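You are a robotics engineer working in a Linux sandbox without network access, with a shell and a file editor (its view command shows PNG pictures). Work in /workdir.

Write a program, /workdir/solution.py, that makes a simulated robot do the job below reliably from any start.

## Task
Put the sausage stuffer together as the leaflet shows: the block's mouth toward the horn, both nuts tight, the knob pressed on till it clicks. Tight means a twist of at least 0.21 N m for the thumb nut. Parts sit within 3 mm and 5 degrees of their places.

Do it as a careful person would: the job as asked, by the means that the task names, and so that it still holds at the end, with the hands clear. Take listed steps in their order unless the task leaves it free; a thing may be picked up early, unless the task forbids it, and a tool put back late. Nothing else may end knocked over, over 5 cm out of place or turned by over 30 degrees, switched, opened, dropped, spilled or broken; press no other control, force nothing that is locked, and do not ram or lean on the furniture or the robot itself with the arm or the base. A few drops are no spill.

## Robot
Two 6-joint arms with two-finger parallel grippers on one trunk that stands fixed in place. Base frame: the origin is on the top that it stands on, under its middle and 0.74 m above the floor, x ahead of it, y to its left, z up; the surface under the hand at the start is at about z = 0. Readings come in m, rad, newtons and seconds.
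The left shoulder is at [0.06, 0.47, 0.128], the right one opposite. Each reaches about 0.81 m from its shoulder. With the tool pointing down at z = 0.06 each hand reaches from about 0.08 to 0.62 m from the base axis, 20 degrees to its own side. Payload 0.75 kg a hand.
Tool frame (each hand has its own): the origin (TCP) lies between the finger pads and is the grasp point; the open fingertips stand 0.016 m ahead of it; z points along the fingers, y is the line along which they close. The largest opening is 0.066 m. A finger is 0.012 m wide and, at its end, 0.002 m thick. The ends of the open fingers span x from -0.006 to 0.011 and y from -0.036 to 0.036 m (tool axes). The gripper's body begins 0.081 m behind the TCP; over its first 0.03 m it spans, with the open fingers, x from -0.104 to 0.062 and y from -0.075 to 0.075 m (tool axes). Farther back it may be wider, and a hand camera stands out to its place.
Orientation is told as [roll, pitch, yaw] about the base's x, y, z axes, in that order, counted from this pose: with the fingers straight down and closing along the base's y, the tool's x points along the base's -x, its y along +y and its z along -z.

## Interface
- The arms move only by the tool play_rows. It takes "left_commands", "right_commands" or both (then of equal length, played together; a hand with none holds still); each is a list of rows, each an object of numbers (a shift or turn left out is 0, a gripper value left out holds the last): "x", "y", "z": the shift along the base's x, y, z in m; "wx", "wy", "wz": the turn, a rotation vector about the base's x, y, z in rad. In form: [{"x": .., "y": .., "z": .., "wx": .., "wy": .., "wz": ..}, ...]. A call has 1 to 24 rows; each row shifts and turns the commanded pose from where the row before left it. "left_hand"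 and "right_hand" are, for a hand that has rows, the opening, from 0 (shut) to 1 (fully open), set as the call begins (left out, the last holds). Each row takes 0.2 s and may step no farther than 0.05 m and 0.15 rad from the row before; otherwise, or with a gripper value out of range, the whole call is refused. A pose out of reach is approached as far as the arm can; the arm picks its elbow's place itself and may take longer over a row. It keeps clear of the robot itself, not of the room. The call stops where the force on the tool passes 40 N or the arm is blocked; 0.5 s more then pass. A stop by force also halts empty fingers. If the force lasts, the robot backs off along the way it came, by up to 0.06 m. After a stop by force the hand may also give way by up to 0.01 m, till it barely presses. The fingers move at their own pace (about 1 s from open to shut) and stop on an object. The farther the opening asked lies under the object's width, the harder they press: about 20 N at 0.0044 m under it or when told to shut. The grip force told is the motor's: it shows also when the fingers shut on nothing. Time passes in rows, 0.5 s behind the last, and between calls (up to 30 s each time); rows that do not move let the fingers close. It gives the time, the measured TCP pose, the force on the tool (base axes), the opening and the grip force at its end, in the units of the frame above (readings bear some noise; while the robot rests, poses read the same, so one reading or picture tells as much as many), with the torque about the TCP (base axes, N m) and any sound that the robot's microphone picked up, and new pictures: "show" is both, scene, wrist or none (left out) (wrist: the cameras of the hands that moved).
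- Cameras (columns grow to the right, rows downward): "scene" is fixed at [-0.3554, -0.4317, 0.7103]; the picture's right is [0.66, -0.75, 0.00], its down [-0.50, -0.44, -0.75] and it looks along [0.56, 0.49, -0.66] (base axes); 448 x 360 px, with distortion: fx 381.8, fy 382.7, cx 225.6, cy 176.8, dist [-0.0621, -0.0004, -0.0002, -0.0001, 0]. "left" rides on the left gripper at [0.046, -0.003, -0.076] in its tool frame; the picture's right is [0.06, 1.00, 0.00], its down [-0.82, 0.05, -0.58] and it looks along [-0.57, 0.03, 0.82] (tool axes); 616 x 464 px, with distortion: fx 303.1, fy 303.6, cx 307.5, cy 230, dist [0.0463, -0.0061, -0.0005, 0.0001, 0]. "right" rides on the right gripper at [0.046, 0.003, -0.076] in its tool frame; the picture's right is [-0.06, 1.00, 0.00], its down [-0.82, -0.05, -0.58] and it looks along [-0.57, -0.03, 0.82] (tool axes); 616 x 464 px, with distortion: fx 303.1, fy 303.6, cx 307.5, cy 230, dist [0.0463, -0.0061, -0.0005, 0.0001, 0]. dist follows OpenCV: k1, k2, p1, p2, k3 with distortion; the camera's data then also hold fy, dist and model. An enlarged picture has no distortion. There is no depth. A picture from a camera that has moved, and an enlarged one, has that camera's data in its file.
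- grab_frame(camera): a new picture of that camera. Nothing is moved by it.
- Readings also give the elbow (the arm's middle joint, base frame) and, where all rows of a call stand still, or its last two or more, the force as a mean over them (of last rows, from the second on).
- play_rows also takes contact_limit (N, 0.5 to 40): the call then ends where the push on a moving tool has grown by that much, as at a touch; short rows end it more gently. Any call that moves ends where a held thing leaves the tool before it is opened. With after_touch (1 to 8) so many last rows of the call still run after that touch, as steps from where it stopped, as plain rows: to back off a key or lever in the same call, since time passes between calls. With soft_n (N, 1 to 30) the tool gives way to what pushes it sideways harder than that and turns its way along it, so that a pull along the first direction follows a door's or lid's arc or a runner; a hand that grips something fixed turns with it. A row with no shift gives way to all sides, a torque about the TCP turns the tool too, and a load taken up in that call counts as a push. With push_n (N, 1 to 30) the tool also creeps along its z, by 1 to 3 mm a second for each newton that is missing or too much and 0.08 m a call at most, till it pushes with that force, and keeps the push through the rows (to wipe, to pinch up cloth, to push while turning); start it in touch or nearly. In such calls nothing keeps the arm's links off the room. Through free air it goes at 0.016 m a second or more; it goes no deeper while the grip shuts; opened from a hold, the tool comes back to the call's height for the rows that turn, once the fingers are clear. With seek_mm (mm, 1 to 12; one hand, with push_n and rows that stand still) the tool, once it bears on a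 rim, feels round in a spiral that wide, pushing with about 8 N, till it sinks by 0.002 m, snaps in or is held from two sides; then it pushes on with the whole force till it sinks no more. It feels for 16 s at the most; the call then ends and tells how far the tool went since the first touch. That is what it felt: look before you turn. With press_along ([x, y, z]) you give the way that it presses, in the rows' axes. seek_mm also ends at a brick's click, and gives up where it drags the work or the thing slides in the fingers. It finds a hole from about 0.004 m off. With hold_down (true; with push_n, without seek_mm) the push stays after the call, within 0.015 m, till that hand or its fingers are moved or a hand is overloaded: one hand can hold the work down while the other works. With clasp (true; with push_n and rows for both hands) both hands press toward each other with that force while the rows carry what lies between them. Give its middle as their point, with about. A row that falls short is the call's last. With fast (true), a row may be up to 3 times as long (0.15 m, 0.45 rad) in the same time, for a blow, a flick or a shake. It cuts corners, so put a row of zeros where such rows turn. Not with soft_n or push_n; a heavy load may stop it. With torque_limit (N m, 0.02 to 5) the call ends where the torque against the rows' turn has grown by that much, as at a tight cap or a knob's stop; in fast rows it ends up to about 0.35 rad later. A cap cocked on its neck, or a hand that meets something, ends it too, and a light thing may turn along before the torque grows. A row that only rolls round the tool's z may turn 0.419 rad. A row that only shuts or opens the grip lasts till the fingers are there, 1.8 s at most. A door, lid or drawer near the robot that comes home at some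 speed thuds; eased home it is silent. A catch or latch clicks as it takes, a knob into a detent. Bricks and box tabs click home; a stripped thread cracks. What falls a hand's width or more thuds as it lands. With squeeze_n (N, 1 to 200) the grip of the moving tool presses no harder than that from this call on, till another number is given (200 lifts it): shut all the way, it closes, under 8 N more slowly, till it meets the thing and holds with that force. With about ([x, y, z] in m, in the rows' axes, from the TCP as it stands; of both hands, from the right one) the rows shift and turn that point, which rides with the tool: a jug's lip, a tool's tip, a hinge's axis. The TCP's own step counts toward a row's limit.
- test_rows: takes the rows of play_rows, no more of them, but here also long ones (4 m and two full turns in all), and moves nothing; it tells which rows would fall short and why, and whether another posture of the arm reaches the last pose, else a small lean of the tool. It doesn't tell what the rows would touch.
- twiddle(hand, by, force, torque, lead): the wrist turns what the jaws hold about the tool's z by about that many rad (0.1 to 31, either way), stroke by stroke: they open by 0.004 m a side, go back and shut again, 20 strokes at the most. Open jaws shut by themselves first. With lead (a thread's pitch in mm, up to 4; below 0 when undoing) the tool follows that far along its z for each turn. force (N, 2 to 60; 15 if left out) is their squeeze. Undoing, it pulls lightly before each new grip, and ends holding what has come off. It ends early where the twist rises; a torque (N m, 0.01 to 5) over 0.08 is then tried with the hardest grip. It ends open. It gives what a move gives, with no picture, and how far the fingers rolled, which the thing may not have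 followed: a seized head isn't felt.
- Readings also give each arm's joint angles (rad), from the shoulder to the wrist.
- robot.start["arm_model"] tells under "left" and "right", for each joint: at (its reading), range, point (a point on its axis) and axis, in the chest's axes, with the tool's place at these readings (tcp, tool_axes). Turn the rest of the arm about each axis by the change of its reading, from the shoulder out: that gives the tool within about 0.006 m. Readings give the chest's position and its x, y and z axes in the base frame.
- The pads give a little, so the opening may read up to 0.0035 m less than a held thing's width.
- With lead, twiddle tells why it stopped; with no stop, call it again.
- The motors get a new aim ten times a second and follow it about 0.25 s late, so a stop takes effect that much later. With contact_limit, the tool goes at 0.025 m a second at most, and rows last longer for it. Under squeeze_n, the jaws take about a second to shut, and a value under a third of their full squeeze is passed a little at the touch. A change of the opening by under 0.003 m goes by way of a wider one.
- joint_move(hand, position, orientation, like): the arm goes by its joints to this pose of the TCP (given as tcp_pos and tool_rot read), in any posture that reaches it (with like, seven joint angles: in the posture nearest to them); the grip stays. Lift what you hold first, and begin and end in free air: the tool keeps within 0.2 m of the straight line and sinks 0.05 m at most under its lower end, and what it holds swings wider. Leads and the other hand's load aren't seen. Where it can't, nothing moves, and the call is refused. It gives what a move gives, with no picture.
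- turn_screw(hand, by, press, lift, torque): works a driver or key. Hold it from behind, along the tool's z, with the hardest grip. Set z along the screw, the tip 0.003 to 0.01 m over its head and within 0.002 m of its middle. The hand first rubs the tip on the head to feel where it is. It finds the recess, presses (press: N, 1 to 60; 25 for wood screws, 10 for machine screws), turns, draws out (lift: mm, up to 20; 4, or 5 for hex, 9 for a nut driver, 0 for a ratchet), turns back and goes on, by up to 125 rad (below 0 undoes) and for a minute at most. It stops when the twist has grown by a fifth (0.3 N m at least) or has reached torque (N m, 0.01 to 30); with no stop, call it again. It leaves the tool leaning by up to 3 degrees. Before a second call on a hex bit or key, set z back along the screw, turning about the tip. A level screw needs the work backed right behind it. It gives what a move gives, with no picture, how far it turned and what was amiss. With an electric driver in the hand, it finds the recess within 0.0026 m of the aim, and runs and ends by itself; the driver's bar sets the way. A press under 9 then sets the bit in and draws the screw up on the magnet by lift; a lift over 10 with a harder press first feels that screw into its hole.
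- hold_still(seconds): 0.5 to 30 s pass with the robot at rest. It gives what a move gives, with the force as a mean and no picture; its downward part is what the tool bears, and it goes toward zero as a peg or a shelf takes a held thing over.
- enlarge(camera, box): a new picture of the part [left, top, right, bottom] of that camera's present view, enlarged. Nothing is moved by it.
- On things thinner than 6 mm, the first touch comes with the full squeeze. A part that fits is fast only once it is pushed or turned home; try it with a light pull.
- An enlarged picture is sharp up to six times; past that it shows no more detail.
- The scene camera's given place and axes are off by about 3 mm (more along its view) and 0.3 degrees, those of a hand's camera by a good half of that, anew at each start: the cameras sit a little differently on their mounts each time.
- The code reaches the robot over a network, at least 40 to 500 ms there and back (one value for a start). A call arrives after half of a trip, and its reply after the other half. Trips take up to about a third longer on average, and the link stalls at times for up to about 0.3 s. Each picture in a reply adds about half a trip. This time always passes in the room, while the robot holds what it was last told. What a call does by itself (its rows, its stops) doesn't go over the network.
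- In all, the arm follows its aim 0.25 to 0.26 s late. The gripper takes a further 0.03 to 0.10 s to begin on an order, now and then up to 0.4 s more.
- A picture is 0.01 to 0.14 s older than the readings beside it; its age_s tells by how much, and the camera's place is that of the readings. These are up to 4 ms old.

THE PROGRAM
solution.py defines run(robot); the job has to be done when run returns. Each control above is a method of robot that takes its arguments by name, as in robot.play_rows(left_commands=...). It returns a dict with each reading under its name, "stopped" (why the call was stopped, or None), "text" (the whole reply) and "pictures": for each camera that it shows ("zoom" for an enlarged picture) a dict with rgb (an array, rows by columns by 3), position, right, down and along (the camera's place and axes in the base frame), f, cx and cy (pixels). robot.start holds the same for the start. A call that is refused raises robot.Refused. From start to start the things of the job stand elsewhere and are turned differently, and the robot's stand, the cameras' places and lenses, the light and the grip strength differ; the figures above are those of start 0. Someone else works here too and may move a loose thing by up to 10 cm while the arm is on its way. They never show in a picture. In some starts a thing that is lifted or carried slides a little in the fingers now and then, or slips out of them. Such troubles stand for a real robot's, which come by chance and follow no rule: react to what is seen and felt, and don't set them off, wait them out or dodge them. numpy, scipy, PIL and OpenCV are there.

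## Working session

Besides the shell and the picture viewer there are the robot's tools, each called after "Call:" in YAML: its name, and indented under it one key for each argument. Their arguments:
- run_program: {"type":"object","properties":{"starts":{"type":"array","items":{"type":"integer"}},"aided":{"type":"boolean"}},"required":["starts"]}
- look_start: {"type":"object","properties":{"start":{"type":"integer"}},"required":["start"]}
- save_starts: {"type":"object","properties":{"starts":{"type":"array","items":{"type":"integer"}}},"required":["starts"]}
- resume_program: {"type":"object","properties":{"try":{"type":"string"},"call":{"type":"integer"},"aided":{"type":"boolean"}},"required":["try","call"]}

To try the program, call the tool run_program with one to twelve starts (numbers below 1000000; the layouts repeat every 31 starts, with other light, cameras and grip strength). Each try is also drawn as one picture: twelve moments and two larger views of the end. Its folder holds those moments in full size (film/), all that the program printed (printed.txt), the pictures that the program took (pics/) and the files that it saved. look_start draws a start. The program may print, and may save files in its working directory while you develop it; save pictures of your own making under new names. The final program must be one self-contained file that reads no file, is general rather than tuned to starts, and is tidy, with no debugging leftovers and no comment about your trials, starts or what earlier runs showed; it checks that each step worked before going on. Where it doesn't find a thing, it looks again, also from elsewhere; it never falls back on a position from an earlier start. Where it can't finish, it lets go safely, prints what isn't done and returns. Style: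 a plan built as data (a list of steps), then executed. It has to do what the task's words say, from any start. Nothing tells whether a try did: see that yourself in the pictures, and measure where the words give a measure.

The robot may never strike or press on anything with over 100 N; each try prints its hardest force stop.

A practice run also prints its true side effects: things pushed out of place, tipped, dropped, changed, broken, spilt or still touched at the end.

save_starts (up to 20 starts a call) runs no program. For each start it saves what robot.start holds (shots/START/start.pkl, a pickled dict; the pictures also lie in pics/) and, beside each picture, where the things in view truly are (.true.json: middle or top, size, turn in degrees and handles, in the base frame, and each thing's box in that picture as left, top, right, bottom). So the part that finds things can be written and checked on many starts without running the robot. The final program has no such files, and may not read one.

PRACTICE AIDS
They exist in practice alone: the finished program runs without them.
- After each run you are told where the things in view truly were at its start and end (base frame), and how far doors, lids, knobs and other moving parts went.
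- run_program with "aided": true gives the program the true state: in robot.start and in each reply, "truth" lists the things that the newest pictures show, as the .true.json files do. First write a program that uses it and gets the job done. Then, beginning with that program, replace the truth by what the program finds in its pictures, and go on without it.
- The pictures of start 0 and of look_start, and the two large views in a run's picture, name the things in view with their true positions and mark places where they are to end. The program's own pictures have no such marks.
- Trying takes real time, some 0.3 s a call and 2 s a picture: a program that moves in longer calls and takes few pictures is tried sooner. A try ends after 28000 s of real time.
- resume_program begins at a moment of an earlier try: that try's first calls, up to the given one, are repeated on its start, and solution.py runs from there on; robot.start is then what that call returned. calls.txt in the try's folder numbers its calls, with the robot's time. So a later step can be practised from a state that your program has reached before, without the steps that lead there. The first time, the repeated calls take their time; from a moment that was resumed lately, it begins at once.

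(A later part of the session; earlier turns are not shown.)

```bash
cd /workdir; ls; wc -l src/*.py; ls dev; cat dev/x_drop.py; cat dev/harness.py
```

```text
dev
pics
runs
shots
solution.py
src
src_old0
src_old1
start0
    86 src/a_geometry.py
   201 src/b_shape.py
   203 src/c_parts.py
    88 src/d_picture.py
    65 src/e_chain.py
   379 src/f_world.py
   159 src/g_search.py
   209 src/h_room.py
   166 src/i_arm.py
   200 src/j_cell.py
   448 src/k_job.py
  2204 total
ba.pkl
ba.py
ba2.py
build.py
dry.py
e1.py
e2.py
e3.py
e4.py
e5.py
ed.py
err.py
err2.py
explib.py
fing.py
fing2.py
fing3.py
harness.py
lg.sh
m0.py
mk.py
mont.py
parts_fit.py
reg_006_start6.pkl
reg_006_start9.pkl
rp.py
servo.py
servo2.py
servo3.py
servo4.py
servo5.py
sum.sh
sv.py
sv2.py
t1.py
t2.py
t3.py
truth.py
tw.py
viz.py
x_drop.py
x_knob.py
x_nut.py
x_probe.py
x_servo.py
DROP = None
def prepare(job):
    rng = np.random.default_rng(int(abs(job.robot.start['left_tcp_pos'][0]) * 1e4) + 7); done = set(); state = {}
    follow, play, perform = Arm.follow, Arm.play, Job.perform
    def new_follow(s, poses, strides, opening=None):
        name = s.world.held(s.hand)
        if name and len(poses) > 9 and name not in done and (DROP is None or name in DROP): done.add(name); state['cut'] = True
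        return follow(s, poses, strides, opening)
    def new_play(s, aims, *a, **k):
        if state.pop('cut', 0):
            n = 1 + int(len(aims) * rng.uniform() ** 1.3); play(s, aims[:n]); name = s.world.held(s.hand)
            print('DROP', name, s.robot.n, '%d/%d' % (n, len(aims)), s.world.pose(name)[:3, 3])
            s.grip(66); s.grip(0); s.world.lose(name, True); raise Trouble('dropped but caught')
        return play(s, aims, *a, **k)
    def new_perform(s, step):
        if step.action == 'tighten' and (step.name in state or NOTIGHT): return True
        if perform(s, step): return True
        print('GAVE UP', step.name); state[step.name] = 1; s.world.missing.clear()
        return kind_of(step.name) in ('horn', 'bush', 'nut', 'lid')
    Arm.follow, Arm.play, Job.perform = new_follow, new_play, new_perform
NOTIGHT = True
import pickle, base64, zlib, time, traceback, copy
np.set_printoptions(linewidth=200, suppress=True, formatter={'float': lambda v: '%.1f' % v})
D6 = np.array([1, 1, 1, 1 / DEG, 1 / DEG, 1 / DEG])
LOG = []; QUIET = [False, 0]
class Spy:
    def __init__(s, robot): s.r, s.start, s.Refused, s.n, s.t, s.truth = robot, robot.start, robot.Refused, 0, 0, None
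    def __getattr__(s, name):
        def f(**k):
            s.n += 1; r = getattr(s.r, name)(**k); LOG.append((s.n, name, k, {a: b for a, b in r.items() if a not in ('pictures', 'truth')})); s.t = r.get('time', s.t); s.truth = r.get('truth') or s.truth
            if 'time' in r:
                odd = [l for l in r['text'].split('\n') if not l.startswith(('time', 'left_', 'right_', 'chest', 'stops so', 'left joints allow', 'right joints allow'))]
                if odd or r['stopped']: print('      !', s.n, name, odd, r['stopped'] if str(r['stopped']) not in str(odd) else '')
            return r
        return f
def overlay(w, pic, gamma=.75):
    im = (255 * (pic.rgb[:, :, ::-1] / 255) ** gamma).astype(np.uint8).copy(); h = pic.camera
    seen = w.outline(pic, w.bodies() + w.fingers('left') + w.fingers('right'), w.screens(h) + w.bodies())
    for u in seen.pixel: cv2.circle(im, tuple(np.round(u * 16).astype(int)), 12, (0, 255, 0), -1, cv2.LINE_AA, 4)
    return im
def wrap_method(cls, name, after=None, before=None):
    if not hasattr(cls, name): return
    old = getattr(cls, name)
    def new(self, *a, **k):
        m = before(self, *a, **k) if before else None
        r = old(self, *a, **k)
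        if after: after(self, r, m, *a, **k)
        return r
    setattr(cls, name, new)
def pack(p):
    d = {k: v for k, v in vars(p).items() if k not in ('rgb', 'fields', 'slope', 'fits')}; d['png'] = cv2.imencode('.png', p.rgb.astype(np.uint8))[1]; return d
def instrument(spy):
    def pre(w, pics, *a, **k):
        if not QUIET[0]: pickle.dump((w, [pack(p) for p in pics], a, k, spy.truth), open('look%04d%s.pkl' % (spy.n, 's' if a else ''), 'wb'))
        return {n: w.pose(n) for n in list(w.things) + list(HANDS)}
    def post(w, r, m, pics, *a, **k):
        names = [n for n in w.things if any(n in p.fits for p in pics)]
        main = [n for n in names if w.things[n].parent or n == 'base' or any(p.fits.get(n, Fit(1)).share < .5 and p.fits[n].size > 15 for p in pics) or norm(difference(w.pose(n), m[n])[:3]) > .6]
        print('    look', spy.n, ''.join(p.camera[0] for p in pics), ' '.join('%s %s%s' % (n, ','.join('%d/%d' % (100 * p.fits[n].share, p.fits[n].size) if n in p.fits else '-' for p in pics), difference(w.pose(n), m[n]) * D6 if norm(difference(w.pose(n), m[n]) * D6) > .7 else '') for n in main))
        for p in pics: cv2.imwrite('ov%04d%s.jpg' % (spy.n, p.camera[0]), overlay(w, p))
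    wrap_method(World, 'observe', post, pre)
    wrap_method(World, 'seek', lambda w, r, m, pics, name, *a: QUIET[0] or print('    seek', name, round(r, 2), difference(w.pose(name), m[name]) * D6), pre)
    wrap_method(Cell, 'identify', lambda c, r, m, h, name, T, fallen: (r and not fallen) or print('    identify', r, name, (c.world.pose(name) if r else T)[:3, 2:].T.ravel()))
    def weigh_pre(c, p, name, T, sigma):
        if QUIET[1] != spy.n: pre(c.world, [p], name, T, sigma, 'weigh')
        QUIET[:] = True, spy.n
    wrap_method(Cell, 'weigh', lambda *a: QUIET.__setitem__(0, False), weigh_pre)
    wrap_method(Room, 'route', lambda s, r, m, *a: print('    route', s.hand, len(r[0]), 'gap', r[1].min().round(1), 'to', r[0][-1][:3, 3], 'cpu %.1f' % (time.process_time() - m)), lambda *a: time.process_time())
    wrap_method(Arm, 'nudge', lambda s, r, m, T, rows=1, free=True: print('      nudge' if free else '      push ', spy.n, 'z %.1f' % s.pose[2, 3], 'err', difference(s.pose, T)[:3], 'F', np.array(s.reply[s.hand + '_contact_force']), 'w %.1f' % s.width))
    wrap_method(Arm, 'follow', lambda s, r, m, P, *a: print('      follow', spy.n, 'err', difference(s.pose, P[-1]) * D6, 'w %.1f' % s.width))
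    wrap_method(Arm, 'grip', lambda s, r, m, o, **k: print('      grip', spy.n, o, s.width, s.reply[s.hand + '_grip_force']))
    wrap_method(Arm, 'twist', lambda s, r, m, *a: print('    twist', round(r, 2), 'q6 %.2f' % s.q[5], 'w', s.width))
    wrap_method(Job, 'nut_gap', lambda s, r, m, step: print('      gap %.1f' % r, 'in tool', (inverse(s.world.pose(step.hand)) @ s.world.pose(step.name))[:3, 3]))
    wrap_method(Job, 'lower', lambda s, r, m, *a, **k: print('    lowered, left %.1f' % r))
    wrap_method(Job, 'pick', lambda s, r, m, step, *a, **k: print('    grasp tilt %.0f' % (np.arctan2(s.grasp.tool[2, 0], -s.grasp.tool[2, 2]) / DEG), s.grasp.tool[:3, 3], 'goal', s.grasp.goal, step.hand, 'tries', len(s.tried)))
def checkpoint(job, spy, i):
    state = {k: v for k, v in vars(job).items() if k not in ('robot', 'arms', 'lenses', 'plan')}
    lenses = {c: {k: v for k, v in vars(p).items() if k not in ('rgb', 'fields', 'slope')} for c, p in job.lenses.items()}
    world = dict(vars(state.pop('world')))
    world['things'] = {n: {k: v for k, v in vars(t).items() if k != 'shape'} for n, t in world['things'].items()}
    world['chains'] = {h: vars(c) for h, c in world['chains'].items()}
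    state['grasp'] = state['grasp'] and tuple(state['grasp'])
    pickle.dump((i, spy.n, state, world, lenses, {h: {k: v for k, v in vars(a).items() if isinstance(v, (np.ndarray, float, int))} for h, a in job.arms.items()}), open('cp%02d.pkl' % i, 'wb'))
    print('CHECKPOINT', i, 'call', spy.n, 't', spy.t, 'cpu %.0f' % time.process_time())
def blank(cls, d):
    o = cls.__new__(cls); o.__dict__.update(d); return o
def thaw(world):
    w = blank(World, world); w.chains = {h: blank(Chain, c) for h, c in w.chains.items()}
    w.things = {n: blank(Thing, dict(t, shape=SHAPES[t['kind']])) for n, t in w.things.items()}; return w
def freeze(w):
    d = dict(vars(w)); d['things'] = {n: {k: v for k, v in vars(t).items() if k != 'shape'} for n, t in w.things.items()}
    d['chains'] = {h: vars(c) for h, c in w.chains.items()}; return d
World.__reduce__ = lambda w: (dict, (freeze(w),))
def restore(spy, blob):
    i, n, state, world, lenses, aims = pickle.loads(zlib.decompress(base64.b85decode(blob)))
    job = blank(Job, state); job.robot = spy; job.world = thaw(world); spy.n = n
    job.grasp = None; job.plan = PLAN
    job.lenses = {c: blank(Picture, d) for c, d in lenses.items()}
    job.arms = {h: Arm(spy, job.world, h) for h in HANDS}
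    for h in HANDS: vars(job.arms[h]).update(dict(dict(aim_known=True), **aims[h]))
    return job, i
def run(robot):
    spy = Spy(robot); instrument(spy); job = None
    try:
        if RESUME: job, first = restore(spy, RESUME)
        else: job, first = Job(spy, PLAN), -1
        if 'prepare' in globals(): prepare(job)
        for i, step in list(enumerate(PLAN, -1))[first + 1:LAST + 1]:
            if i >= 0: checkpoint(job, spy, i)
            print('STEP', i, step.action, step.name)
            if not job.perform(step): raise Trouble('gave up')
            if step.seat: print('  placed', step.name, (inverse(job.world.pose('base')) @ job.world.pose(step.name))[:3, 3])
        if LAST < 15: checkpoint(job, spy, LAST)
        if 'extra' in globals(): extra(job)
    except Exception as e:
        print('FAILED', spy.n, repr(e)); isinstance(e, Trouble) or print(traceback.format_exc()[-900:])
    pickle.dump(LOG, open('log.pkl', 'wb'))
    print('END t', spy.t, 'cpu %.0f' % time.process_time()); print(' ' * 2500)
```

```bash
cd /workdir; cat src/k_job.py
```

```text
from j_cell import *
# ---------------------------------------------------------------------------------------------
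# The plan
# ---------------------------------------------------------------------------------------------


class Mark(NamedTuple):
    """A place for a part's frame, as a point in the frame of another thing."""
    on: str
    point: tuple


class Step(NamedTuple):
    """A part goes down to its seat through gates: places where it must be true to enter. It is let
    go at one of the heights in slides above its seat."""
    action: str
    name: str
    hand: str = None
    seat: Mark = None
    gates: tuple = ()
    slides: tuple = (0,)


ROD = Mark('plunger', (0, 0, ROD_TOP))
BAR_HEIGHT, THREAD_START = 169.5, 189.3


def on_post(hand, z):
    return Mark('base', (POST if hand == 'right' else -POST, 0, z))


PLAN = [
    Step('survey', 'table'),
    Step('fit', 'block', 'left', Mark('base', (0, 0, 16)), (Mark('base', (0, 0, 42)), Mark('base', (0, 0, 21.5)))),
    Step('fit', 'horn', 'right', Mark('base', (0, -24, 34)), (Mark('base', (0, -25, 63)), Mark('base', (0, -24, 51)))),
    Step('fit', 'barrel', 'left', Mark('block', (0, 0, 33.7)), (Mark('block', (0, 0, 42)),)),
    Step('fit', 'plunger', 'left', Mark('barrel', (0, 0, 8)), (Mark('barrel', (0, 0, 100)),)),
    Step('fit', 'lid', 'left', Mark('barrel', (0, 0, 94)), (ROD, Mark('barrel', (0, 0, 100)))),
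    Step('fit', 'sleeve 1', 'right', on_post('right', 109), (on_post('right', POST_TOP),), (0, 10, 20, 30, 40)),
    Step('fit', 'sleeve 2', 'right', on_post('left', 109), (on_post('left', POST_TOP),), (0, 10, 20, 30, 40)),
    Step('fit', 'bar', 'right', Mark('base', (0, 0, BAR_HEIGHT)), (ROD, Mark('base', (0, 0, POST_TOP)))),
    Step('fit', 'bush', 'right', Mark('bar', (0, 0, 1)), (ROD, Mark('bar', (0, 0, 12)))),
    Step('fit', 'nut 1', 'right', on_post('right', THREAD_START), (on_post('right', POST_TOP),)),
    Step('tighten', 'nut 1', 'right', on_post('right', BAR_HEIGHT + 12)),
    Step('fit', 'nut 2', 'right', on_post('left', THREAD_START), (on_post('left', POST_TOP),)),
    Step('tighten', 'nut 2', 'left', on_post('left', BAR_HEIGHT + 12)),
    Step('press', 'knob', 'right', Mark('plunger', (0, 0, ROD_TOP - 16)), (ROD,)),
    Step('review', 'stuffer'),
]

# ---------------------------------------------------------------------------------------------
# Doing it
# ---------------------------------------------------------------------------------------------


class Job(Cell):
    HOVER = 12
    STROKE, PITCH, STRADDLE = 2.8, 1.25, 45
    # Torque readings include the wrist's friction and noise, so these lie well over 0.21 N m.
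    TWIST, ENOUGH_TWIST = .37, .32

    def __init__(self, robot, plan):
        super().__init__(robot)
        self.plan, self.grasp, self.tried = plan, None, []

    # Looking

    def place(self, mark, spin=0.):
        """The pose of a part at a mark: upright, and turned by spin from the base's heading."""
        T = self.world.pose('base') @ turned(Z, spin)
        T[:3, 3] = apply(self.world.pose(mark.on), mark.point)
        return T

    def watch(self, hand):
        """Park a hand so that it sees the stuffer from another side than the scene camera does."""
        if self.watching != hand:
            target = apply(self.world.pose('base'), 150 * Z)
            scene = bearing(target - self.world.scene[:3, 3]) - self.outward(hand, target)
            side = self.world.chains[hand].side
            azimuth = min((-35, 35), key=lambda angle: abs(np.cos(side * angle * DEG - scene)))
            self.view(hand, target, 290, azimuth, 60, 0)
            self.world.observe([self.shoot(hand)])
            self.watching = hand

    def confirm(self, hand, name, doubt):
        """Take a fresh look at a thing, which somebody may have moved."""
        world, picture = self.world, self.shoot(hand)
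        before = world.x.copy(), world.P.copy()
        sigma = doubt * spread(1, 1, 1, 1) if name in world.fallen else spread(doubt, .4, .2, doubt)
        world.seek([picture], name, sigma, world.middle(name))
        world.observe([picture])
        if picture.fits.get(name, Fit()).share < .45:
            world.x, world.P = before
            world.lose(name)
            raise Trouble(f'the {name} is no longer where it was')

    def inspect(self, hand, name, point, sigma, wide=True):
        """Measure a part, and what is around a point, with all three cameras; gives how well it fits."""
        world = self.world
        pictures = [self.shoot(hand), self.shoot(OTHER[hand], point), self.shoot('scene', point)]
        stuffer = ['base'] + [other for other, thing in world.things.items() if thing.parent == 'base']
        before = world.x.copy(), world.P.copy()
        for other in stuffer:
            world.loosen(other, spread(.3, .02, .5 if other == 'plunger' else .02, .1))
        if wide:
            world.seek(pictures, name, sigma, world.pose(hand)[:3, 3] if world.held(hand) else world.middle(name))
        else:
            world.loosen(name, sigma)
        world.observe(pictures)
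        share, around = share_of(pictures, [name]), share_of(pictures, set(stuffer) - {name}, unseen=1)
        if min(share, around) < .4:
            world.x, world.P = before
        if around < .4:
            raise Trouble('the stuffer is no longer where it was')
        return share

    def in_place(self, step):
        """Whether a part, as last measured, is within 3 mm and 5 degrees of its seat."""
        T, shape = inverse(self.place(step.seat)) @ self.world.pose(step.name), SHAPES[kind_of(step.name)]
        axis = Z if shape.spindle is None else shape.spindle
        turn = wrap(bearing(T[:3, 1]) - np.pi / 2, shape.period) if shape.period else 0
        return norm([*T[:2, 3], max(T[2, 3], 0)]) < 3 and max(norm(swing(axis, T[:3, :3] @ axis)), abs(turn)) < 5 * DEG

    def survey(self, _):
        self.locate_base()
        for hand in HANDS:
            self.calibrate(hand)
            self.try_view(hand, self.side(hand) * [1, 1, 0], 330, *TOP_VIEWS[0])
        self.world.missing = {step.name: self.side(step.hand) for step in self.plan
                              if step.gates and step.name not in self.world.things}
        self.find()

    def review(self, _):
        """With both hands clear, see that every part is still in its place."""
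        for hand in HANDS:
            self.watch(hand)
        self.check_base()
        pictures = [self.shoot(camera, apply(self.world.pose('base'), 135 * Z), 140) for camera in self.lenses]
        self.world.observe(pictures)
        for step in {step.name: step for step in self.plan if step.seat}.values():
            if not self.in_place(step) or share_of(pictures, [step.name], unseen=1) < .3:
                raise Trouble(f'the {step.name} is not seen in its place')

    # Picking up and putting down

    def pick(self, step, goals, top):
        """Pick a part up so that it can be lowered from the height top to one of some goals."""
        world, arm, name = self.world, self.arms[step.hand], step.name
        grip = GRIPS[kind_of(name)]
        world.floor = np.clip(lowest(world.things[name].shape, world.pose(name)), 0, BOARD)
        for _ in range(8):
            self.grasp = grasp = choose_grasp(world, step.hand, name, goals, top, self.tried)
            self.tried.append(world.pose(name) @ grasp.tool)
            arm.travel(backed(self.tried[-1], 40), grip.opening)
            if arm.can_reach(backed(self.tried[-1], -2)):
                break
        self.confirm(step.hand, name, 2)
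        arm.slide(world.pose(name) @ grasp.tool)
        self.confirm(step.hand, name, .7)
        arm.settle(world.pose(name) @ grasp.tool, tolerance=.8, tries=3)
        T = world.pose(name)
        arm.grip(0)
        world.things[name].least_width = max(grip.width - 6, .3 * grip.width)
        if not world.things[name].least_width < arm.width < grip.width + 3:
            raise Trouble(f'the fingers missed the {name}')
        world.put(name, T, spread(.8, .5, 1, 1), step.hand)
        arm.slide(lifted(arm.pose, 24), 8)
        picture = self.shoot(step.hand)
        world.seek([picture], name, spread(1.5, 1.5, 3, 2), arm.pose[:3, 3])
        world.observe([picture])

    def holding_at(self, hand, T):
        """The tool pose that brings what the hand holds to pose T."""
        return T @ inverse(self.world.pose(self.world.held(hand))) @ self.world.pose(hand)

    def let_go(self, hand):
        arm, name = self.arms[hand], self.world.held(hand)
        arm.relax()
        self.world.put(name, self.world.pose(name), spread(.5, .5, .5, .5))
        arm.grip(GRIPS[kind_of(name)].width + 12)
        arm.slide(backed(arm.pose, 35))

    def set_down(self, hand, T):
        """Put the held part on the table with the tool at pose T; it is to be looked for anew."""
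        name = self.world.held(hand)
        self.arms[hand].travel(lifted(T, 20))
        self.arms[hand].slide(T, 6)
        self.let_go(hand)
        self.world.lose(name, fallen=True)

    def turn_over(self, step):
        """Give a tipped part a quarter turn toward upright, at the place where it lies."""
        world, shape, T = self.world, SHAPES[kind_of(step.name)], self.world.pose(step.name)
        goals = (pose(world.middle(step.name), np.outer(np.arange(8) * 45 * DEG, Z))
                 @ turned(X, np.pi / 2 * (T[2, 2] < -.5)) @ pose(-shape.middle))
        goals = lifted(goals, lowest(shape, T) - lowest(shape, goals))
        self.pick(step, goals, goals[0, 2, 3] + 20)
        self.set_down(step.hand, self.holding_at(step.hand, goals[self.grasp.goal] @ turned(Z, self.grasp.spin)))

    def take(self, step):
        """Pick a part up for its seat. If it lies so that no grasp serves, turn it over first."""
        for _ in range(4):
            self.check_table()
            self.watch(OTHER[step.hand])
            try:
                return self.pick(step, lifted(self.place(step.seat), step.slides),
                                 self.place(step.gates[0])[2, 3] + self.HOVER)
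            except NoRoom:
                if self.world.pose(step.name)[2, 2] > .9:
                    raise
            self.turn_over(step)
        raise Trouble(f'the {step.name} does not stay upright')

    # Fitting

    def hover(self, hand, T, tolerance=.6):
        arm = self.arms[hand]
        origin = apply(inverse(arm.pose), self.world.pose(self.world.held(hand))[:3, 3])
        arm.settle(self.holding_at(hand, T), origin, tolerance)

    def lower(self, hand, T, push=6):
        """Lower the held part toward pose T in short steps; gives how far above it came to rest."""
        def above():
            return self.world.pose(name)[2, 3] - T[2, 3]

        name, least = self.world.held(hand), 0
        while (height := above()) > 2:
            depth = max(min(height, 9), least)
            self.arms[hand].nudge(self.holding_at(hand, lifted(T, height - depth)), 2, free=False)
            stuck = above() > height - 1
            if stuck and depth >= push:
                break
            least = depth + 3 if stuck else 0
        return above()

    def enter(self, step, gate):
        """Pass a gate. Where the part lands on the rim, turn it a little to and fro, and then try
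        the likeliest place not yet tried."""
        world, hand, name = self.world, step.hand, step.name
        turns = turned(Z, np.array([0, 2, -2] if SHAPES[kind_of(name)].period else [0]) * DEG)
        offsets = np.array(list(itertools.product(np.arange(-5, 5.1, .5), np.arange(-5, 5.1, .5), [0])))
        belief = np.exp(-.5 * (norm(offsets) / 1.2) ** 2) + .03 * np.exp(-.5 * (norm(offsets) / 3.5) ** 2)
        for attempt in range(9):
            if attempt % 3 == 2:
                self.hover(hand, lifted(self.place(gate, self.grasp.spin), 6), 2)
                self.inspect(hand, name, self.place(gate)[:3, 3], spread(1.5, 2, 2, 1))
            T = self.place(gate, self.grasp.spin)
            trial = pose(offsets[belief.argmax()]) @ T
            self.hover(hand, lifted(trial, 3))
            if any(self.lower(hand, lifted(trial, -6) @ turn) < 3 for turn in turns):
                return
            missed = (world.pose(name)[:3, 3] - T[:3, 3]) * [1, 1, 0]
            belief *= 1 - .8 * np.exp(-(norm(offsets - missed) / 1.5) ** 4)
        raise Trouble(f'the {name} does not go in')

    def bring(self, step):
        """Take a part, unless it is in the hand already, and hold it over its first gate."""
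        hand, name = step.hand, step.name
        if not self.world.held(hand):
            self.take(step)
        self.check_base()
        self.watch(OTHER[hand])
        gate = self.place(step.gates[0], self.grasp.spin)
        self.arms[hand].travel(self.holding_at(hand, lifted(gate, self.HOVER)))
        if all(self.inspect(hand, name, gate[:3, 3] + 15 * Z, scale * spread(2, 3, 3, 2)) < .5 for scale in (1, 2, 4)):
            self.set_down(hand, self.tried[-1])
            raise Trouble(f'the {name} has shifted in the fingers')

    def insert(self, step):
        """Lower the held part through its gates till it bears on its seat or is near enough to slide home."""
        spin, slide = self.grasp.spin, step.slides[self.grasp.goal]
        for gate in step.gates:
            if gate != step.gates[0]:
                self.lower(step.hand, lifted(self.place(gate, spin), 4), 11)
            self.enter(step, gate)
        beyond = 0 if slide else 4
        for wiggle in (0 * X, X, -X, Y, -Y):
            seat = pose(1.5 * wiggle + (slide - beyond) * Z) @ self.place(step.seat, spin)
            left = self.lower(step.hand, seat, 6 + 5 * norm(wiggle)) - beyond
            if left < 2.5:
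                return
            self.inspect(step.hand, step.name, self.world.middle(step.name), spread(.5, 2, 1, 1))
        raise Trouble(f'the {step.name} sticks {left:.0f} mm above its seat')

    def release(self, step):
        """Let go of a part, and see that it sits in its place."""
        world, name = self.world, step.name
        self.let_go(step.hand)
        T = world.pose(name)
        world.put(name, lifted(T, self.place(step.seat)[2, 3] - T[2, 3]), np.zeros(6), 'base')
        for scale in (1, 3):
            seen = self.inspect(step.hand, name, world.middle(name), scale * spread(1, 1, 1, 1)) > .4
            if seen and self.in_place(step):
                return
        if not seen:
            world.lose(name, fallen=True)
        raise Trouble(f'the {name} is not in its place')

    def fit(self, step):
        if self.world.held(step.hand) or not self.in_place(step):
            self.bring(step)
            self.insert(step)
            self.release(step)

    def press(self, step):
        """Fit a part and push on it, ever harder, till it clicks."""
        arm = self.arms[step.hand]
        if 'snap' in arm.heard and not self.world.held(step.hand) and self.in_place(step):
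            return
        self.bring(step)
        arm.heard = ''
        self.enter(step, step.gates[0])
        self.lower(step.hand, self.place(step.seat, self.grasp.spin))
        for depth in range(5, 30, 3):
            arm.nudge(lifted(arm.pose, -depth), 2, free=False)
            if 'snap' in arm.heard:
                return self.release(step)
        raise Trouble(f'the {step.name} does not click')

    # Tightening

    def on_nut(self, step):
        """The tool pose on a nut's axis with the wrist wound back."""
        q = self.world.angles_for(step.hand, pose(self.world.pose(step.name)[:3, 3] + 20 * Z) @ DOWN)
        return self.world.tool(step.hand, np.r_[q[:5], -self.world.chains[step.hand].side * self.STROKE])

    def nut_gap(self, step):
        """Measure how far a nut stands above its seat."""
        for sigma, wide in ((spread(.3, 1, 1, 1), False), (spread(1, 4, 1, 1), True)):
            if self.inspect(step.hand, step.name, self.world.middle(step.name), sigma, wide) > .4:
                return self.world.pose(step.name)[2, 3] - self.place(step.seat)[2, 3]
        raise Trouble(f'the {step.name} is not seen on its post')

    def straddle(self, step):
        """Bring the open fingers down around a nut."""
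        arm = self.arms[step.hand]
        self.check_base()
        arm.travel(lifted(self.on_nut(step), 30), self.STRADDLE)
        self.nut_gap(step)
        arm.slide(self.on_nut(step))

    @contextlib.contextmanager
    def gripping(self, step):
        """Hold a nut with a grip centred by eye; gives its height above the seat."""
        arm, gap = self.arms[step.hand], self.nut_gap(step)
        arm.settle(self.on_nut(step), 12 * Z, .7)
        arm.relax()
        arm.grip(0)
        yield gap
        arm.relax()
        arm.grip(self.STRADDLE)

    def run_down(self, step):
        """Screw a nut down by strokes of the wrist till it resists."""
        world, arm = self.world, self.arms[step.hand]
        for _ in range(16):
            with self.gripping(step) as gap:
                snug = not arm.roll(self.STROKE, .4 if gap > 2.5 else .14, torque_limit=.12)
            if snug:
                return
            world.put(step.name, lifted(world.pose(step.name), -self.PITCH * self.STROKE / np.pi), np.zeros(6), 'base')
            if not arm.roll(-self.STROKE, torque_limit=.25):
                raise Trouble('the open fingers met something')
        raise Trouble(f'the {step.name} does not come down')

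    def tighten(self, step):
        """Run a nut down, and lock it from a new grip with a measured twist."""
        arm = self.arms[step.hand]
        self.watch(OTHER[step.hand])
        self.straddle(step)
        self.run_down(step)
        arm.slide(backed(arm.pose, 35))
        self.straddle(step)
        with self.gripping(step):
            twist = arm.twist(self.TWIST)
        arm.slide(backed(arm.pose, 35))
        self.check_base()
        if twist < self.ENOUGH_TWIST or self.nut_gap(step) > 2:
            raise Trouble(f'the {step.name} is not tight on the bar')

    # Troubles

    def get_clear(self, step):
        """Draw the working hand back, with what it holds, from where a trouble left it."""
        world, arm = self.world, self.arms[step.hand]
        arm.relax()
        if not world.held(step.hand):
            arm.grip(max(arm.width, GRIPS[kind_of(step.name)].width + 12))
            if Room(world, step.hand).gaps(arm.pose[None], 20).min() < 20:
                arm.slide(backed(arm.pose, 30))
        elif norm((over := self.place(step.gates[0]) - world.pose(step.name))[:2, 3]) < 20:
            arm.slide(lifted(arm.pose, over[2, 3] + self.HOVER), 8)

    def look_on_stuffer(self, step):
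        """See whether a part that was lost over the stuffer has dropped to its seat or onto a gate."""
        world, name = self.world, step.name
        for mark in (step.seat, *step.gates):
            world.put(name, self.place(mark), np.zeros(6), 'base', 'scene')
            if self.inspect(step.hand, name, world.middle(name), spread(2, 3, 3, 2)) > .65:
                del world.missing[name]
                return
            del world.things[name]

    def recover(self, step):
        """Get clear after a trouble, and find again what has gone missing."""
        with contextlib.suppress(Trouble):
            self.get_clear(step)
        self.watching = None
        self.check_base()
        if step.name in self.world.missing:
            self.look_on_stuffer(step)
        self.find()

    def perform(self, step):
        """Try a step several times, with the other hand if one has no room; tells whether it is done."""
        self.tried, hand = [], step.hand
        for attempt in range(6):
            try:
                if attempt and hand:
                    self.recover(step)
                step = step._replace(hand=hand)
                getattr(self, step.action)(step)
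                return True
            except (Trouble, self.robot.Refused) as trouble:
                print(f'{step.action} {step.name}: {trouble}')
                if hand and isinstance(trouble, NoRoom) and not self.world.held(hand):
                    hand = OTHER[hand]
        self.give_up(step)
        return False

    def give_up(self, step):
        """Put back what is in the hand, and take both hands away."""
        for hand in HANDS:
            with contextlib.suppress(Trouble, self.robot.Refused):
                if hand == step.hand:
                    self.get_clear(step)
                    if self.world.held(hand):
                        self.set_down(hand, self.tried[-1])
                self.park(hand)


def run(robot):
    job = Job(robot, PLAN)
    for index, step in enumerate(PLAN):
        if not job.perform(step):
            print('Not done: ' + '; '.join(f'{rest.action} {rest.name}' for rest in PLAN[index:]))
            return
    print('The stuffer is put together.')
```

```bash
cd /workdir; cat src/j_cell.py src/i_arm.py
```

```text
from i_arm import *
# ---------------------------------------------------------------------------------------------
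# Looking about
# ---------------------------------------------------------------------------------------------

# Azimuth, slope and roll of a hand's camera, in degrees.
TOP_VIEWS = ((170, 25, -100), (90, 5, -130), (0, 20, -100), (-90, 30, 0), (90, 30, 0), (0, 20, 100))
SIDE_VIEWS = ((0, 40, 0), (110, 35, -60), (-110, 35, 60), (180, 30, -100), (55, 40, 0), (-55, 40, 0))


class Cell:
    """The robot, its arms and cameras, and what it knows of the table."""

    def __init__(self, robot):
        self.robot, self.world = robot, World(robot.start)
        self.arms = {hand: Arm(robot, self.world, hand) for hand in HANDS}
        self.lenses = {camera: Picture(camera, data) for camera, data in robot.start['pictures'].items()}
        self.watching = None

    def shoot(self, camera, point=None, half=65):
        """A new picture; with a point, enlarged to show about half mm above and below it."""
        if point is None:
            data = self.robot.grab_frame(camera=camera)['pictures'][camera]
        else:
            lens, local = self.lenses[camera], apply(inverse(self.world.camera(camera)), point)
            size = lens.size * np.clip(2 * half * lens.focal[1] / max(local[2], 1) / lens.size[1], 1 / 6, .9)
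            corner = np.clip(lens.project(local) - size / 2, 0, lens.size - size)
            box = np.r_[corner, corner + size].astype(int).tolist()
            data = self.robot.enlarge(camera=camera, box=box)['pictures']['zoom']
        picture = Picture(camera, data)
        self.world.admit(picture)
        return picture

    def outward(self, hand, point):
        return bearing(point - self.world.chains[hand].shoulder)

    def view(self, hand, target, distance, azimuth, slope, roll):
        """Aim a hand's camera; the angles are in degrees, with azimuth 0 away from its shoulder."""
        side = self.world.chains[hand].side
        T = Room(self.world, hand, FULLY_OPEN).viewpoint(
            target, distance, self.outward(hand, target) + side * azimuth * DEG, slope * DEG, side * roll * DEG)
        self.watching = None
        self.arms[hand].travel(T, FULLY_OPEN)
        if not self.arms[hand].aim_known:
            self.arms[hand].reset_aim()

    def try_view(self, *view):
        try:
            self.view(*view)
        except NoRoom:
            return False
        return True

    def park(self, hand, ahead=150):
        self.watching = None
        self.arms[hand].travel(pose(self.world.chains[hand].shoulder * [1, .55, 0] + (ahead, 0, 300)) @ DOWN)

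    def locate_base(self):
        """Find the base, and the leaflet as an obstacle, with the scene camera."""
        world = self.world
        for attempt in range(3):
            picture = self.shoot('scene')
            found = {kind: candidates(world, picture, kind, np.eye(4), 260 * X, 260)
                     for kind in ('base', 'leaflet') if kind == 'base' or kind not in world.things}
            if all(poses and poses[0][0] > .53 for poses in found.values()):
                for kind, poses in found.items():
                    world.put(kind, poses[0][1], spread(4, .3, .1, 2), camera='scene')
                return
            world.floor = HIGH
            for hand in HANDS:
                self.park(hand, 200 - 100 * attempt)
        raise Trouble('the base is not to be seen')

    def check_base(self):
        """Make sure of where the base stands, as it may have been pushed."""
        world = self.world
        for doubt in (0, 4, 2):
            picture = self.shoot('scene', apply(world.pose('base'), 90 * Z), 140)
            before = world.x.copy(), world.P.copy()
            if doubt:
                world.seek([picture], 'base', spread(doubt, .1, .05, doubt / 2), world.pose('base')[:3, 3])
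            world.observe([picture])
            fit = picture.fits.get('base', Fit())
            if fit.share > .6 or fit.size < 40:
                return
            world.x, world.P = before
            if doubt == 4:
                self.locate_base()
        raise Trouble('the base is not where it was')

    def calibrate(self, hand):
        """Learn an arm's errors by looking at the base with the wrist turned in several ways."""
        world, good = self.world, 0
        for azimuth, slope, roll in ((0, 25, -100), (0, 20, 0), (0, 25, 100), (30, 35, 50), (-30, 35, -50)):
            self.view(hand, apply(world.pose('base'), 40 * Z), 320, azimuth, slope, roll)
            self.check_base()
            picture = self.shoot(hand)
            before = world.x.copy(), world.P.copy()
            world.orient(picture, 'base')
            world.observe([picture])
            if picture.fits.get('base', Fit()).share > .55:
                good += 1
            else:
                world.x, world.P = before
            if good == 3:
                return
        raise Trouble(f'the {hand} hand does not see the base')

    def weigh(self, picture, name, T, sigma):
        """How well a thing near the pose T fits a picture, and its best pose. Nothing is learnt."""
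        world = self.world
        world.put(name, T, np.zeros(6), camera=picture.camera)
        before = world.x.copy(), world.P.copy()
        world.seek([picture], name, sigma, self.world.middle(name))
        world.align([picture], [[name]])
        result = picture.fits.pop(name, Fit()), world.pose(name)
        world.x, world.P = before
        del world.things[name]
        return result

    def identify(self, hand, name, T, fallen):
        """Check a guess in close pictures, from as many sides as it takes to tell which way round
        the thing lies, and from two at least if it has fallen."""
        world, kind = self.world, kind_of(name)
        shape, sigma = SHAPES[kind], spread(3, 4, 5, 5) if fallen else spread(2, .5, .4, 3)
        middle, half = apply(T, shape.middle), norm(shape.skin - shape.middle).max() + 15
        guesses = lookalikes(kind, T, fallen)
        evidence, sightings = np.zeros(len(guesses)), 0
        for view in (None, *SIDE_VIEWS):
            if view and not self.try_view(hand, middle, 280, *view):
                continue
            picture = self.shoot(hand, middle, half)
            fits, guesses = map(np.array, zip(*(self.weigh(picture, name, guess, sigma) for guess in guesses)))
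            evidence += (2 * fits[:, 0] - 1) * fits[:, 1]
            share, size = fits[evidence.argmax()]
            shown, rivals = share > .55 and size > 30, evidence > evidence.max() - max(8, .06 * size)
            if not shown and not view:
                return False
            guesses, evidence, sightings = guesses[rivals], evidence[rivals], sightings + shown
            if shown and len(guesses) == 1 and sightings > fallen:
                world.put(name, guesses[0], sigma, camera=hand)
                world.observe([picture])
                return True
        return False

    def guesses(self, picture, name, centre, fallen):
        """Where a thing may be in a picture, away from the known things, the likeliest first."""
        def free(T):
            return all(np.mean(shape.distance(apply(inverse(U) @ T, SHAPES[kind].skin)) < -3 - 7 * fallen) < .03
                       and shape.distance(apply(inverse(U) @ T, SHAPES[kind].middle[None]))[0] > 2
                       for _, shape, U in self.world.bodies() + [(None, TRUNK, np.eye(4))])

        kind = kind_of(name)
        found = sum((candidates(self.world, picture, kind, rest, centre, 220) for rest in rests(kind, fallen)), [])
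        return [T for score, T in sorted(found, key=lambda item: -item[0]) if score > .45 and free(T)][:3]

    def scan(self, hand, centre, view, names, fallen):
        """Look down on a part of the table for some missing things."""
        picture = None
        for name in names:
            if picture is None or norm(self.arms[hand].pose[:3, 3] - place) > 5:
                if not self.try_view(hand, np.r_[centre[:2], 30], 300, *view):
                    return
                picture = self.shoot(hand)
                self.world.observe([picture])
                place = self.arms[hand].pose[:3, 3]
            if any(self.identify(hand, name, T, fallen) for T in self.guesses(picture, name, centre, fallen)):
                del self.world.missing[name]

    def nearest(self, point):
        return min(HANDS, key=lambda hand: norm(point - self.world.chains[hand].shoulder))

    def side(self, hand):
        """The middle of the table between the base and an arm."""
        return (self.world.pose('base')[:3, 3] + self.world.chains[hand].shoulder) / 2

    def find(self):
        """Look for the missing things, first where they were last, from ever more sides, and
        also elsewhere. The hands keep high until all are found."""
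        self.world.floor = HIGH
        for attempt, view in enumerate(2 * TOP_VIEWS):
            for hand in HANDS:
                names = [name for name, place in self.world.missing.items()
                         if self.nearest(place) == hand or attempt >= len(TOP_VIEWS)]
                if names:
                    centre = np.mean([self.world.missing[name] for name in names], axis=0)
                    centre = centre if attempt < len(TOP_VIEWS) else self.side(hand)
                    self.scan(hand, centre, view, names, attempt >= 2 or bool(self.world.fallen & set(names)))
        if self.world.missing:
            raise Trouble('not to be seen: ' + ', '.join(self.world.missing))
        self.world.floor = BOARD

    def check_table(self):
        """Find again the loose things that the scene camera no longer shows where they were."""
        picture = self.shoot('scene')
        self.world.observe([picture])
        for name, fit in picture.fits.items():
            if name != 'base' and not self.world.things[name].parent and fit.size > 10 and fit.share < .2:
                self.world.lose(name)
        self.find()
from h_room import *
# ---------------------------------------------------------------------------------------------
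# Moving an arm whose joints are soft and stick
# ---------------------------------------------------------------------------------------------

FULLY_OPEN = 66.


class Arm:
    """Friction holds a joint until its aim leads it by some slack, which grows with its load; the
    load also lets it sag. What this leaves unexplained is learnt from each move as a bias."""
    SLACK = np.array([2.5, 3.65, 6.1, 2, 2.6, 1.6]) / 1000
    DRAG = np.array([0, 1.4, .15, 0, 1.4, 0]) / 1000
    SAG = np.array([0, 2.67, 2.5, 11.9, 7, 0]) / 1000

    def __init__(self, robot, world, hand):
        self.robot, self.world, self.hand, self.chain = robot, world, hand, world.chains[hand]
        self.reply, self.heard, self.bias = robot.start, '', np.zeros(6)
        self.aim, self.aim_known = self.resting_aim(), False

    @property
    def q(self):
        return self.world.q[self.hand]

    @property
    def pose(self):
        return self.world.pose(self.hand)

    @property
    def width(self):
        return self.world.width[self.hand]

    def call(self, control, aim, **arguments):
        """Use a control that ends at an aim; tells whether it got there without being stopped."""
        self.reply = getattr(self.robot, control)(**arguments)
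        self.world.note(self.reply)
        arrived = not self.reply['stopped'] and 'out of reach' not in self.reply['text']
        self.aim = aim if arrived else self.resting_aim()
        self.aim_known &= arrived
        self.heard += str(self.reply.get('heard', ''))
        name = self.world.held(self.hand)
        if name and self.width < self.world.things[name].least_width:
            self.world.lose(name, fallen=True)
            raise Trouble(f'the {name} has slipped out of the fingers')
        return arrived

    def reset_aim(self):
        """Rows only shift the robot's aim. A small move by the joints sets it to a known pose."""
        T = lifted(self.chain.forward(self.aim), 4)
        with contextlib.suppress(self.robot.Refused):
            if self.call('joint_move', self.chain.solve(T), hand=self.hand, position=(T[:3, 3] / 1000).tolist(),
                         orientation=Rotation.from_matrix((T @ DOWN)[:3, :3]).as_euler('xyz').tolist()):
                self.bias, self.aim_known = np.zeros(6), True

    def rows(self, aims):
        poses = self.chain.forward(np.vstack([self.aim, *aims]))
        steps = [difference(b, a) / [1000, 1000, 1000, 1, 1, 1] for a, b in zip(poses, poses[1:])]
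        return {self.hand + '_commands': [dict(zip(('x', 'y', 'z', 'wx', 'wy', 'wz'), step.tolist()))
                                          for step in steps]}

    def play(self, aims, opening=None, **options):
        """Send joint aims as rows; tells whether all were played."""
        if len(aims) > 24:
            return self.play(aims[:24], opening, **options) and self.play(aims[24:], opening, **options)
        if opening is not None:
            options[self.hand + '_hand'] = min(1., opening / FULLY_OPEN)
        return self.call('play_rows', aims[-1], **self.rows(aims), **options)

    def can_reach(self, T):
        """Whether the robot would go straight to a tool pose; it keeps clear of its own body."""
        return 'short' not in self.robot.test_rows(**self.rows([self.world.angles_for(self.hand, T)]))['text']

    def lead(self, q, way):
        """By how much the aim leads joints that come to q turning this way (-1 to 1)."""
        load = self.world.load(self.hand, q)
        return way * (self.SLACK + self.DRAG * np.abs(load)) - self.SAG * load + self.bias

    def resting_aim(self):
        return self.q + self.lead(self.q, 0)

    def expected(self, aims):
        """Where the joints come to rest after these aims if nothing is in the way."""
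        q = self.q
        for aim in aims:
            q = np.clip(q, aim - self.lead(aim, 1), aim - self.lead(aim, -1))
        return q

    def learn(self, expected):
        self.bias = .9 * (self.bias + .55 * (expected - self.q))

    def grip(self, opening, **options):
        self.play([self.aim], opening, **options)

    def relax(self):
        """Stop pushing on whatever the hand touches."""
        self.play([self.resting_aim()])

    def follow(self, poses, strides, opening=None):
        """Go along closely spaced poses, by at most the stride there, in mm, for each row."""
        q = self.world.angles_for(self.hand, poses)
        steps = np.array([difference(b, a) for a, b in zip(poses, poses[1:])])
        rows = np.r_[0, np.cumsum(np.max([norm(steps[:, :3]) / strides, norm(steps[:, 3:]) / .135,
                                          np.abs(np.diff(q, axis=0)).max(1) / .17], axis=0) + 1e-6)]
        marks = np.linspace(0, max(rows[-1] - .35, .7 * rows[-1]), int(rows[-1] + .65) + 1)
        goals = np.transpose([np.interp(np.r_[marks, rows[-1]], rows, joint) for joint in q.T])
        aims, way = [], np.zeros(6)
        for goal, step in zip(goals[1:], np.diff(goals, axis=0)):
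            way = np.clip(way + step / .002, -1, 1)
            self.bias = self.bias * np.exp(-.02 - .6 * norm(step))
            aims.append(goal + self.lead(goal, way))
        aims = self.within_reach(aims + aims[-1:])
        expected = self.expected(aims)
        if not self.play(aims, opening):
            raise Trouble(f'the {self.hand} hand was stopped on its way')
        self.learn(expected)

    def within_reach(self, aims):
        """The aims, with more put between wherever a step is too long for one row."""
        out = []
        for start, end in zip([self.aim] + aims, aims):
            step = difference(*self.chain.forward(np.array([end, start])))
            out += list(np.linspace(start, end, int(max(norm(step[:3]) / 48, norm(step[3:]) / .148)) + 2)[1:])
        return out

    def travel(self, T, opening=None):
        """Go to a tool pose by a route that keeps clear of everything."""
        poses, gaps = Room(self.world, self.hand, max(self.width, opening or 0)).route(T)
        self.follow(poses, np.clip(1.6 * np.minimum(gaps[1:], gaps[:-1]), 9, 36), opening)

    def slide(self, T, stride=14, opening=None):
        """Go straight to a tool pose nearby."""
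        shares = np.linspace(0, 1, 8)[:, None]
        self.follow(moved(self.pose, shares * difference(T, self.pose)), stride, opening)

    def nudge(self, T, rows=1, free=True):
        """One small step. Unless the way is known to be free, a step that falls far short is put
        down to a touch and teaches nothing."""
        goal, step = self.world.angles_for(self.hand, T), difference(T, self.pose)[:3]
        aim = goal + self.lead(goal, np.clip((goal - self.q) / .0015, -1, 1))
        expected = self.expected([aim])
        played = self.play(self.within_reach(list(np.linspace(self.aim, aim, rows + 1)[1:])))
        if played and (free or difference(T, self.pose)[:3] @ step < .3 * step @ step):
            self.learn(expected)

    def settle(self, T, point=PAD, tolerance=.6, tries=5):
        """Nudge until a point, given in tool axes, is where it would be at the tool pose T."""
        for attempt in range(tries):
            error = apply(T, point) - apply(self.pose, point)
            if (norm(error * [1, 1, .35]) < tolerance * (1 + .15 * attempt)
                    and norm(difference(T, self.pose)[3:]) < .012):
                break
            self.nudge(T)

    def roll(self, end, stride=.4, **options):
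        """Turn the last joint alone to an angle about the tool's z; tells whether it got there."""
        aim = np.r_[self.aim[:5], self.chain.side * end]
        return self.play(np.linspace(self.aim, aim, int(norm(aim - self.aim) / stride) + 2)[1:], **options)

    def twist(self, wanted):
        """Roll on by small steps till the torque is as wanted or the fingers begin to walk off what
        they hold. Gives the highest mean of two readings in a row."""
        start, torques = self.pose, [0, 0]
        while len(torques) < 24 and np.mean(torques[-2:]) < wanted and norm(difference(self.pose, start)[:3]) < 2:
            self.play([self.aim + np.r_[np.zeros(5), .05 * self.chain.side]] * 5)
            torques.append(-self.chain.forward(self.q)[:3, 2] @ self.reply[self.hand + '_torque'])
        return np.convolve(torques, [.5, .5]).max()
```

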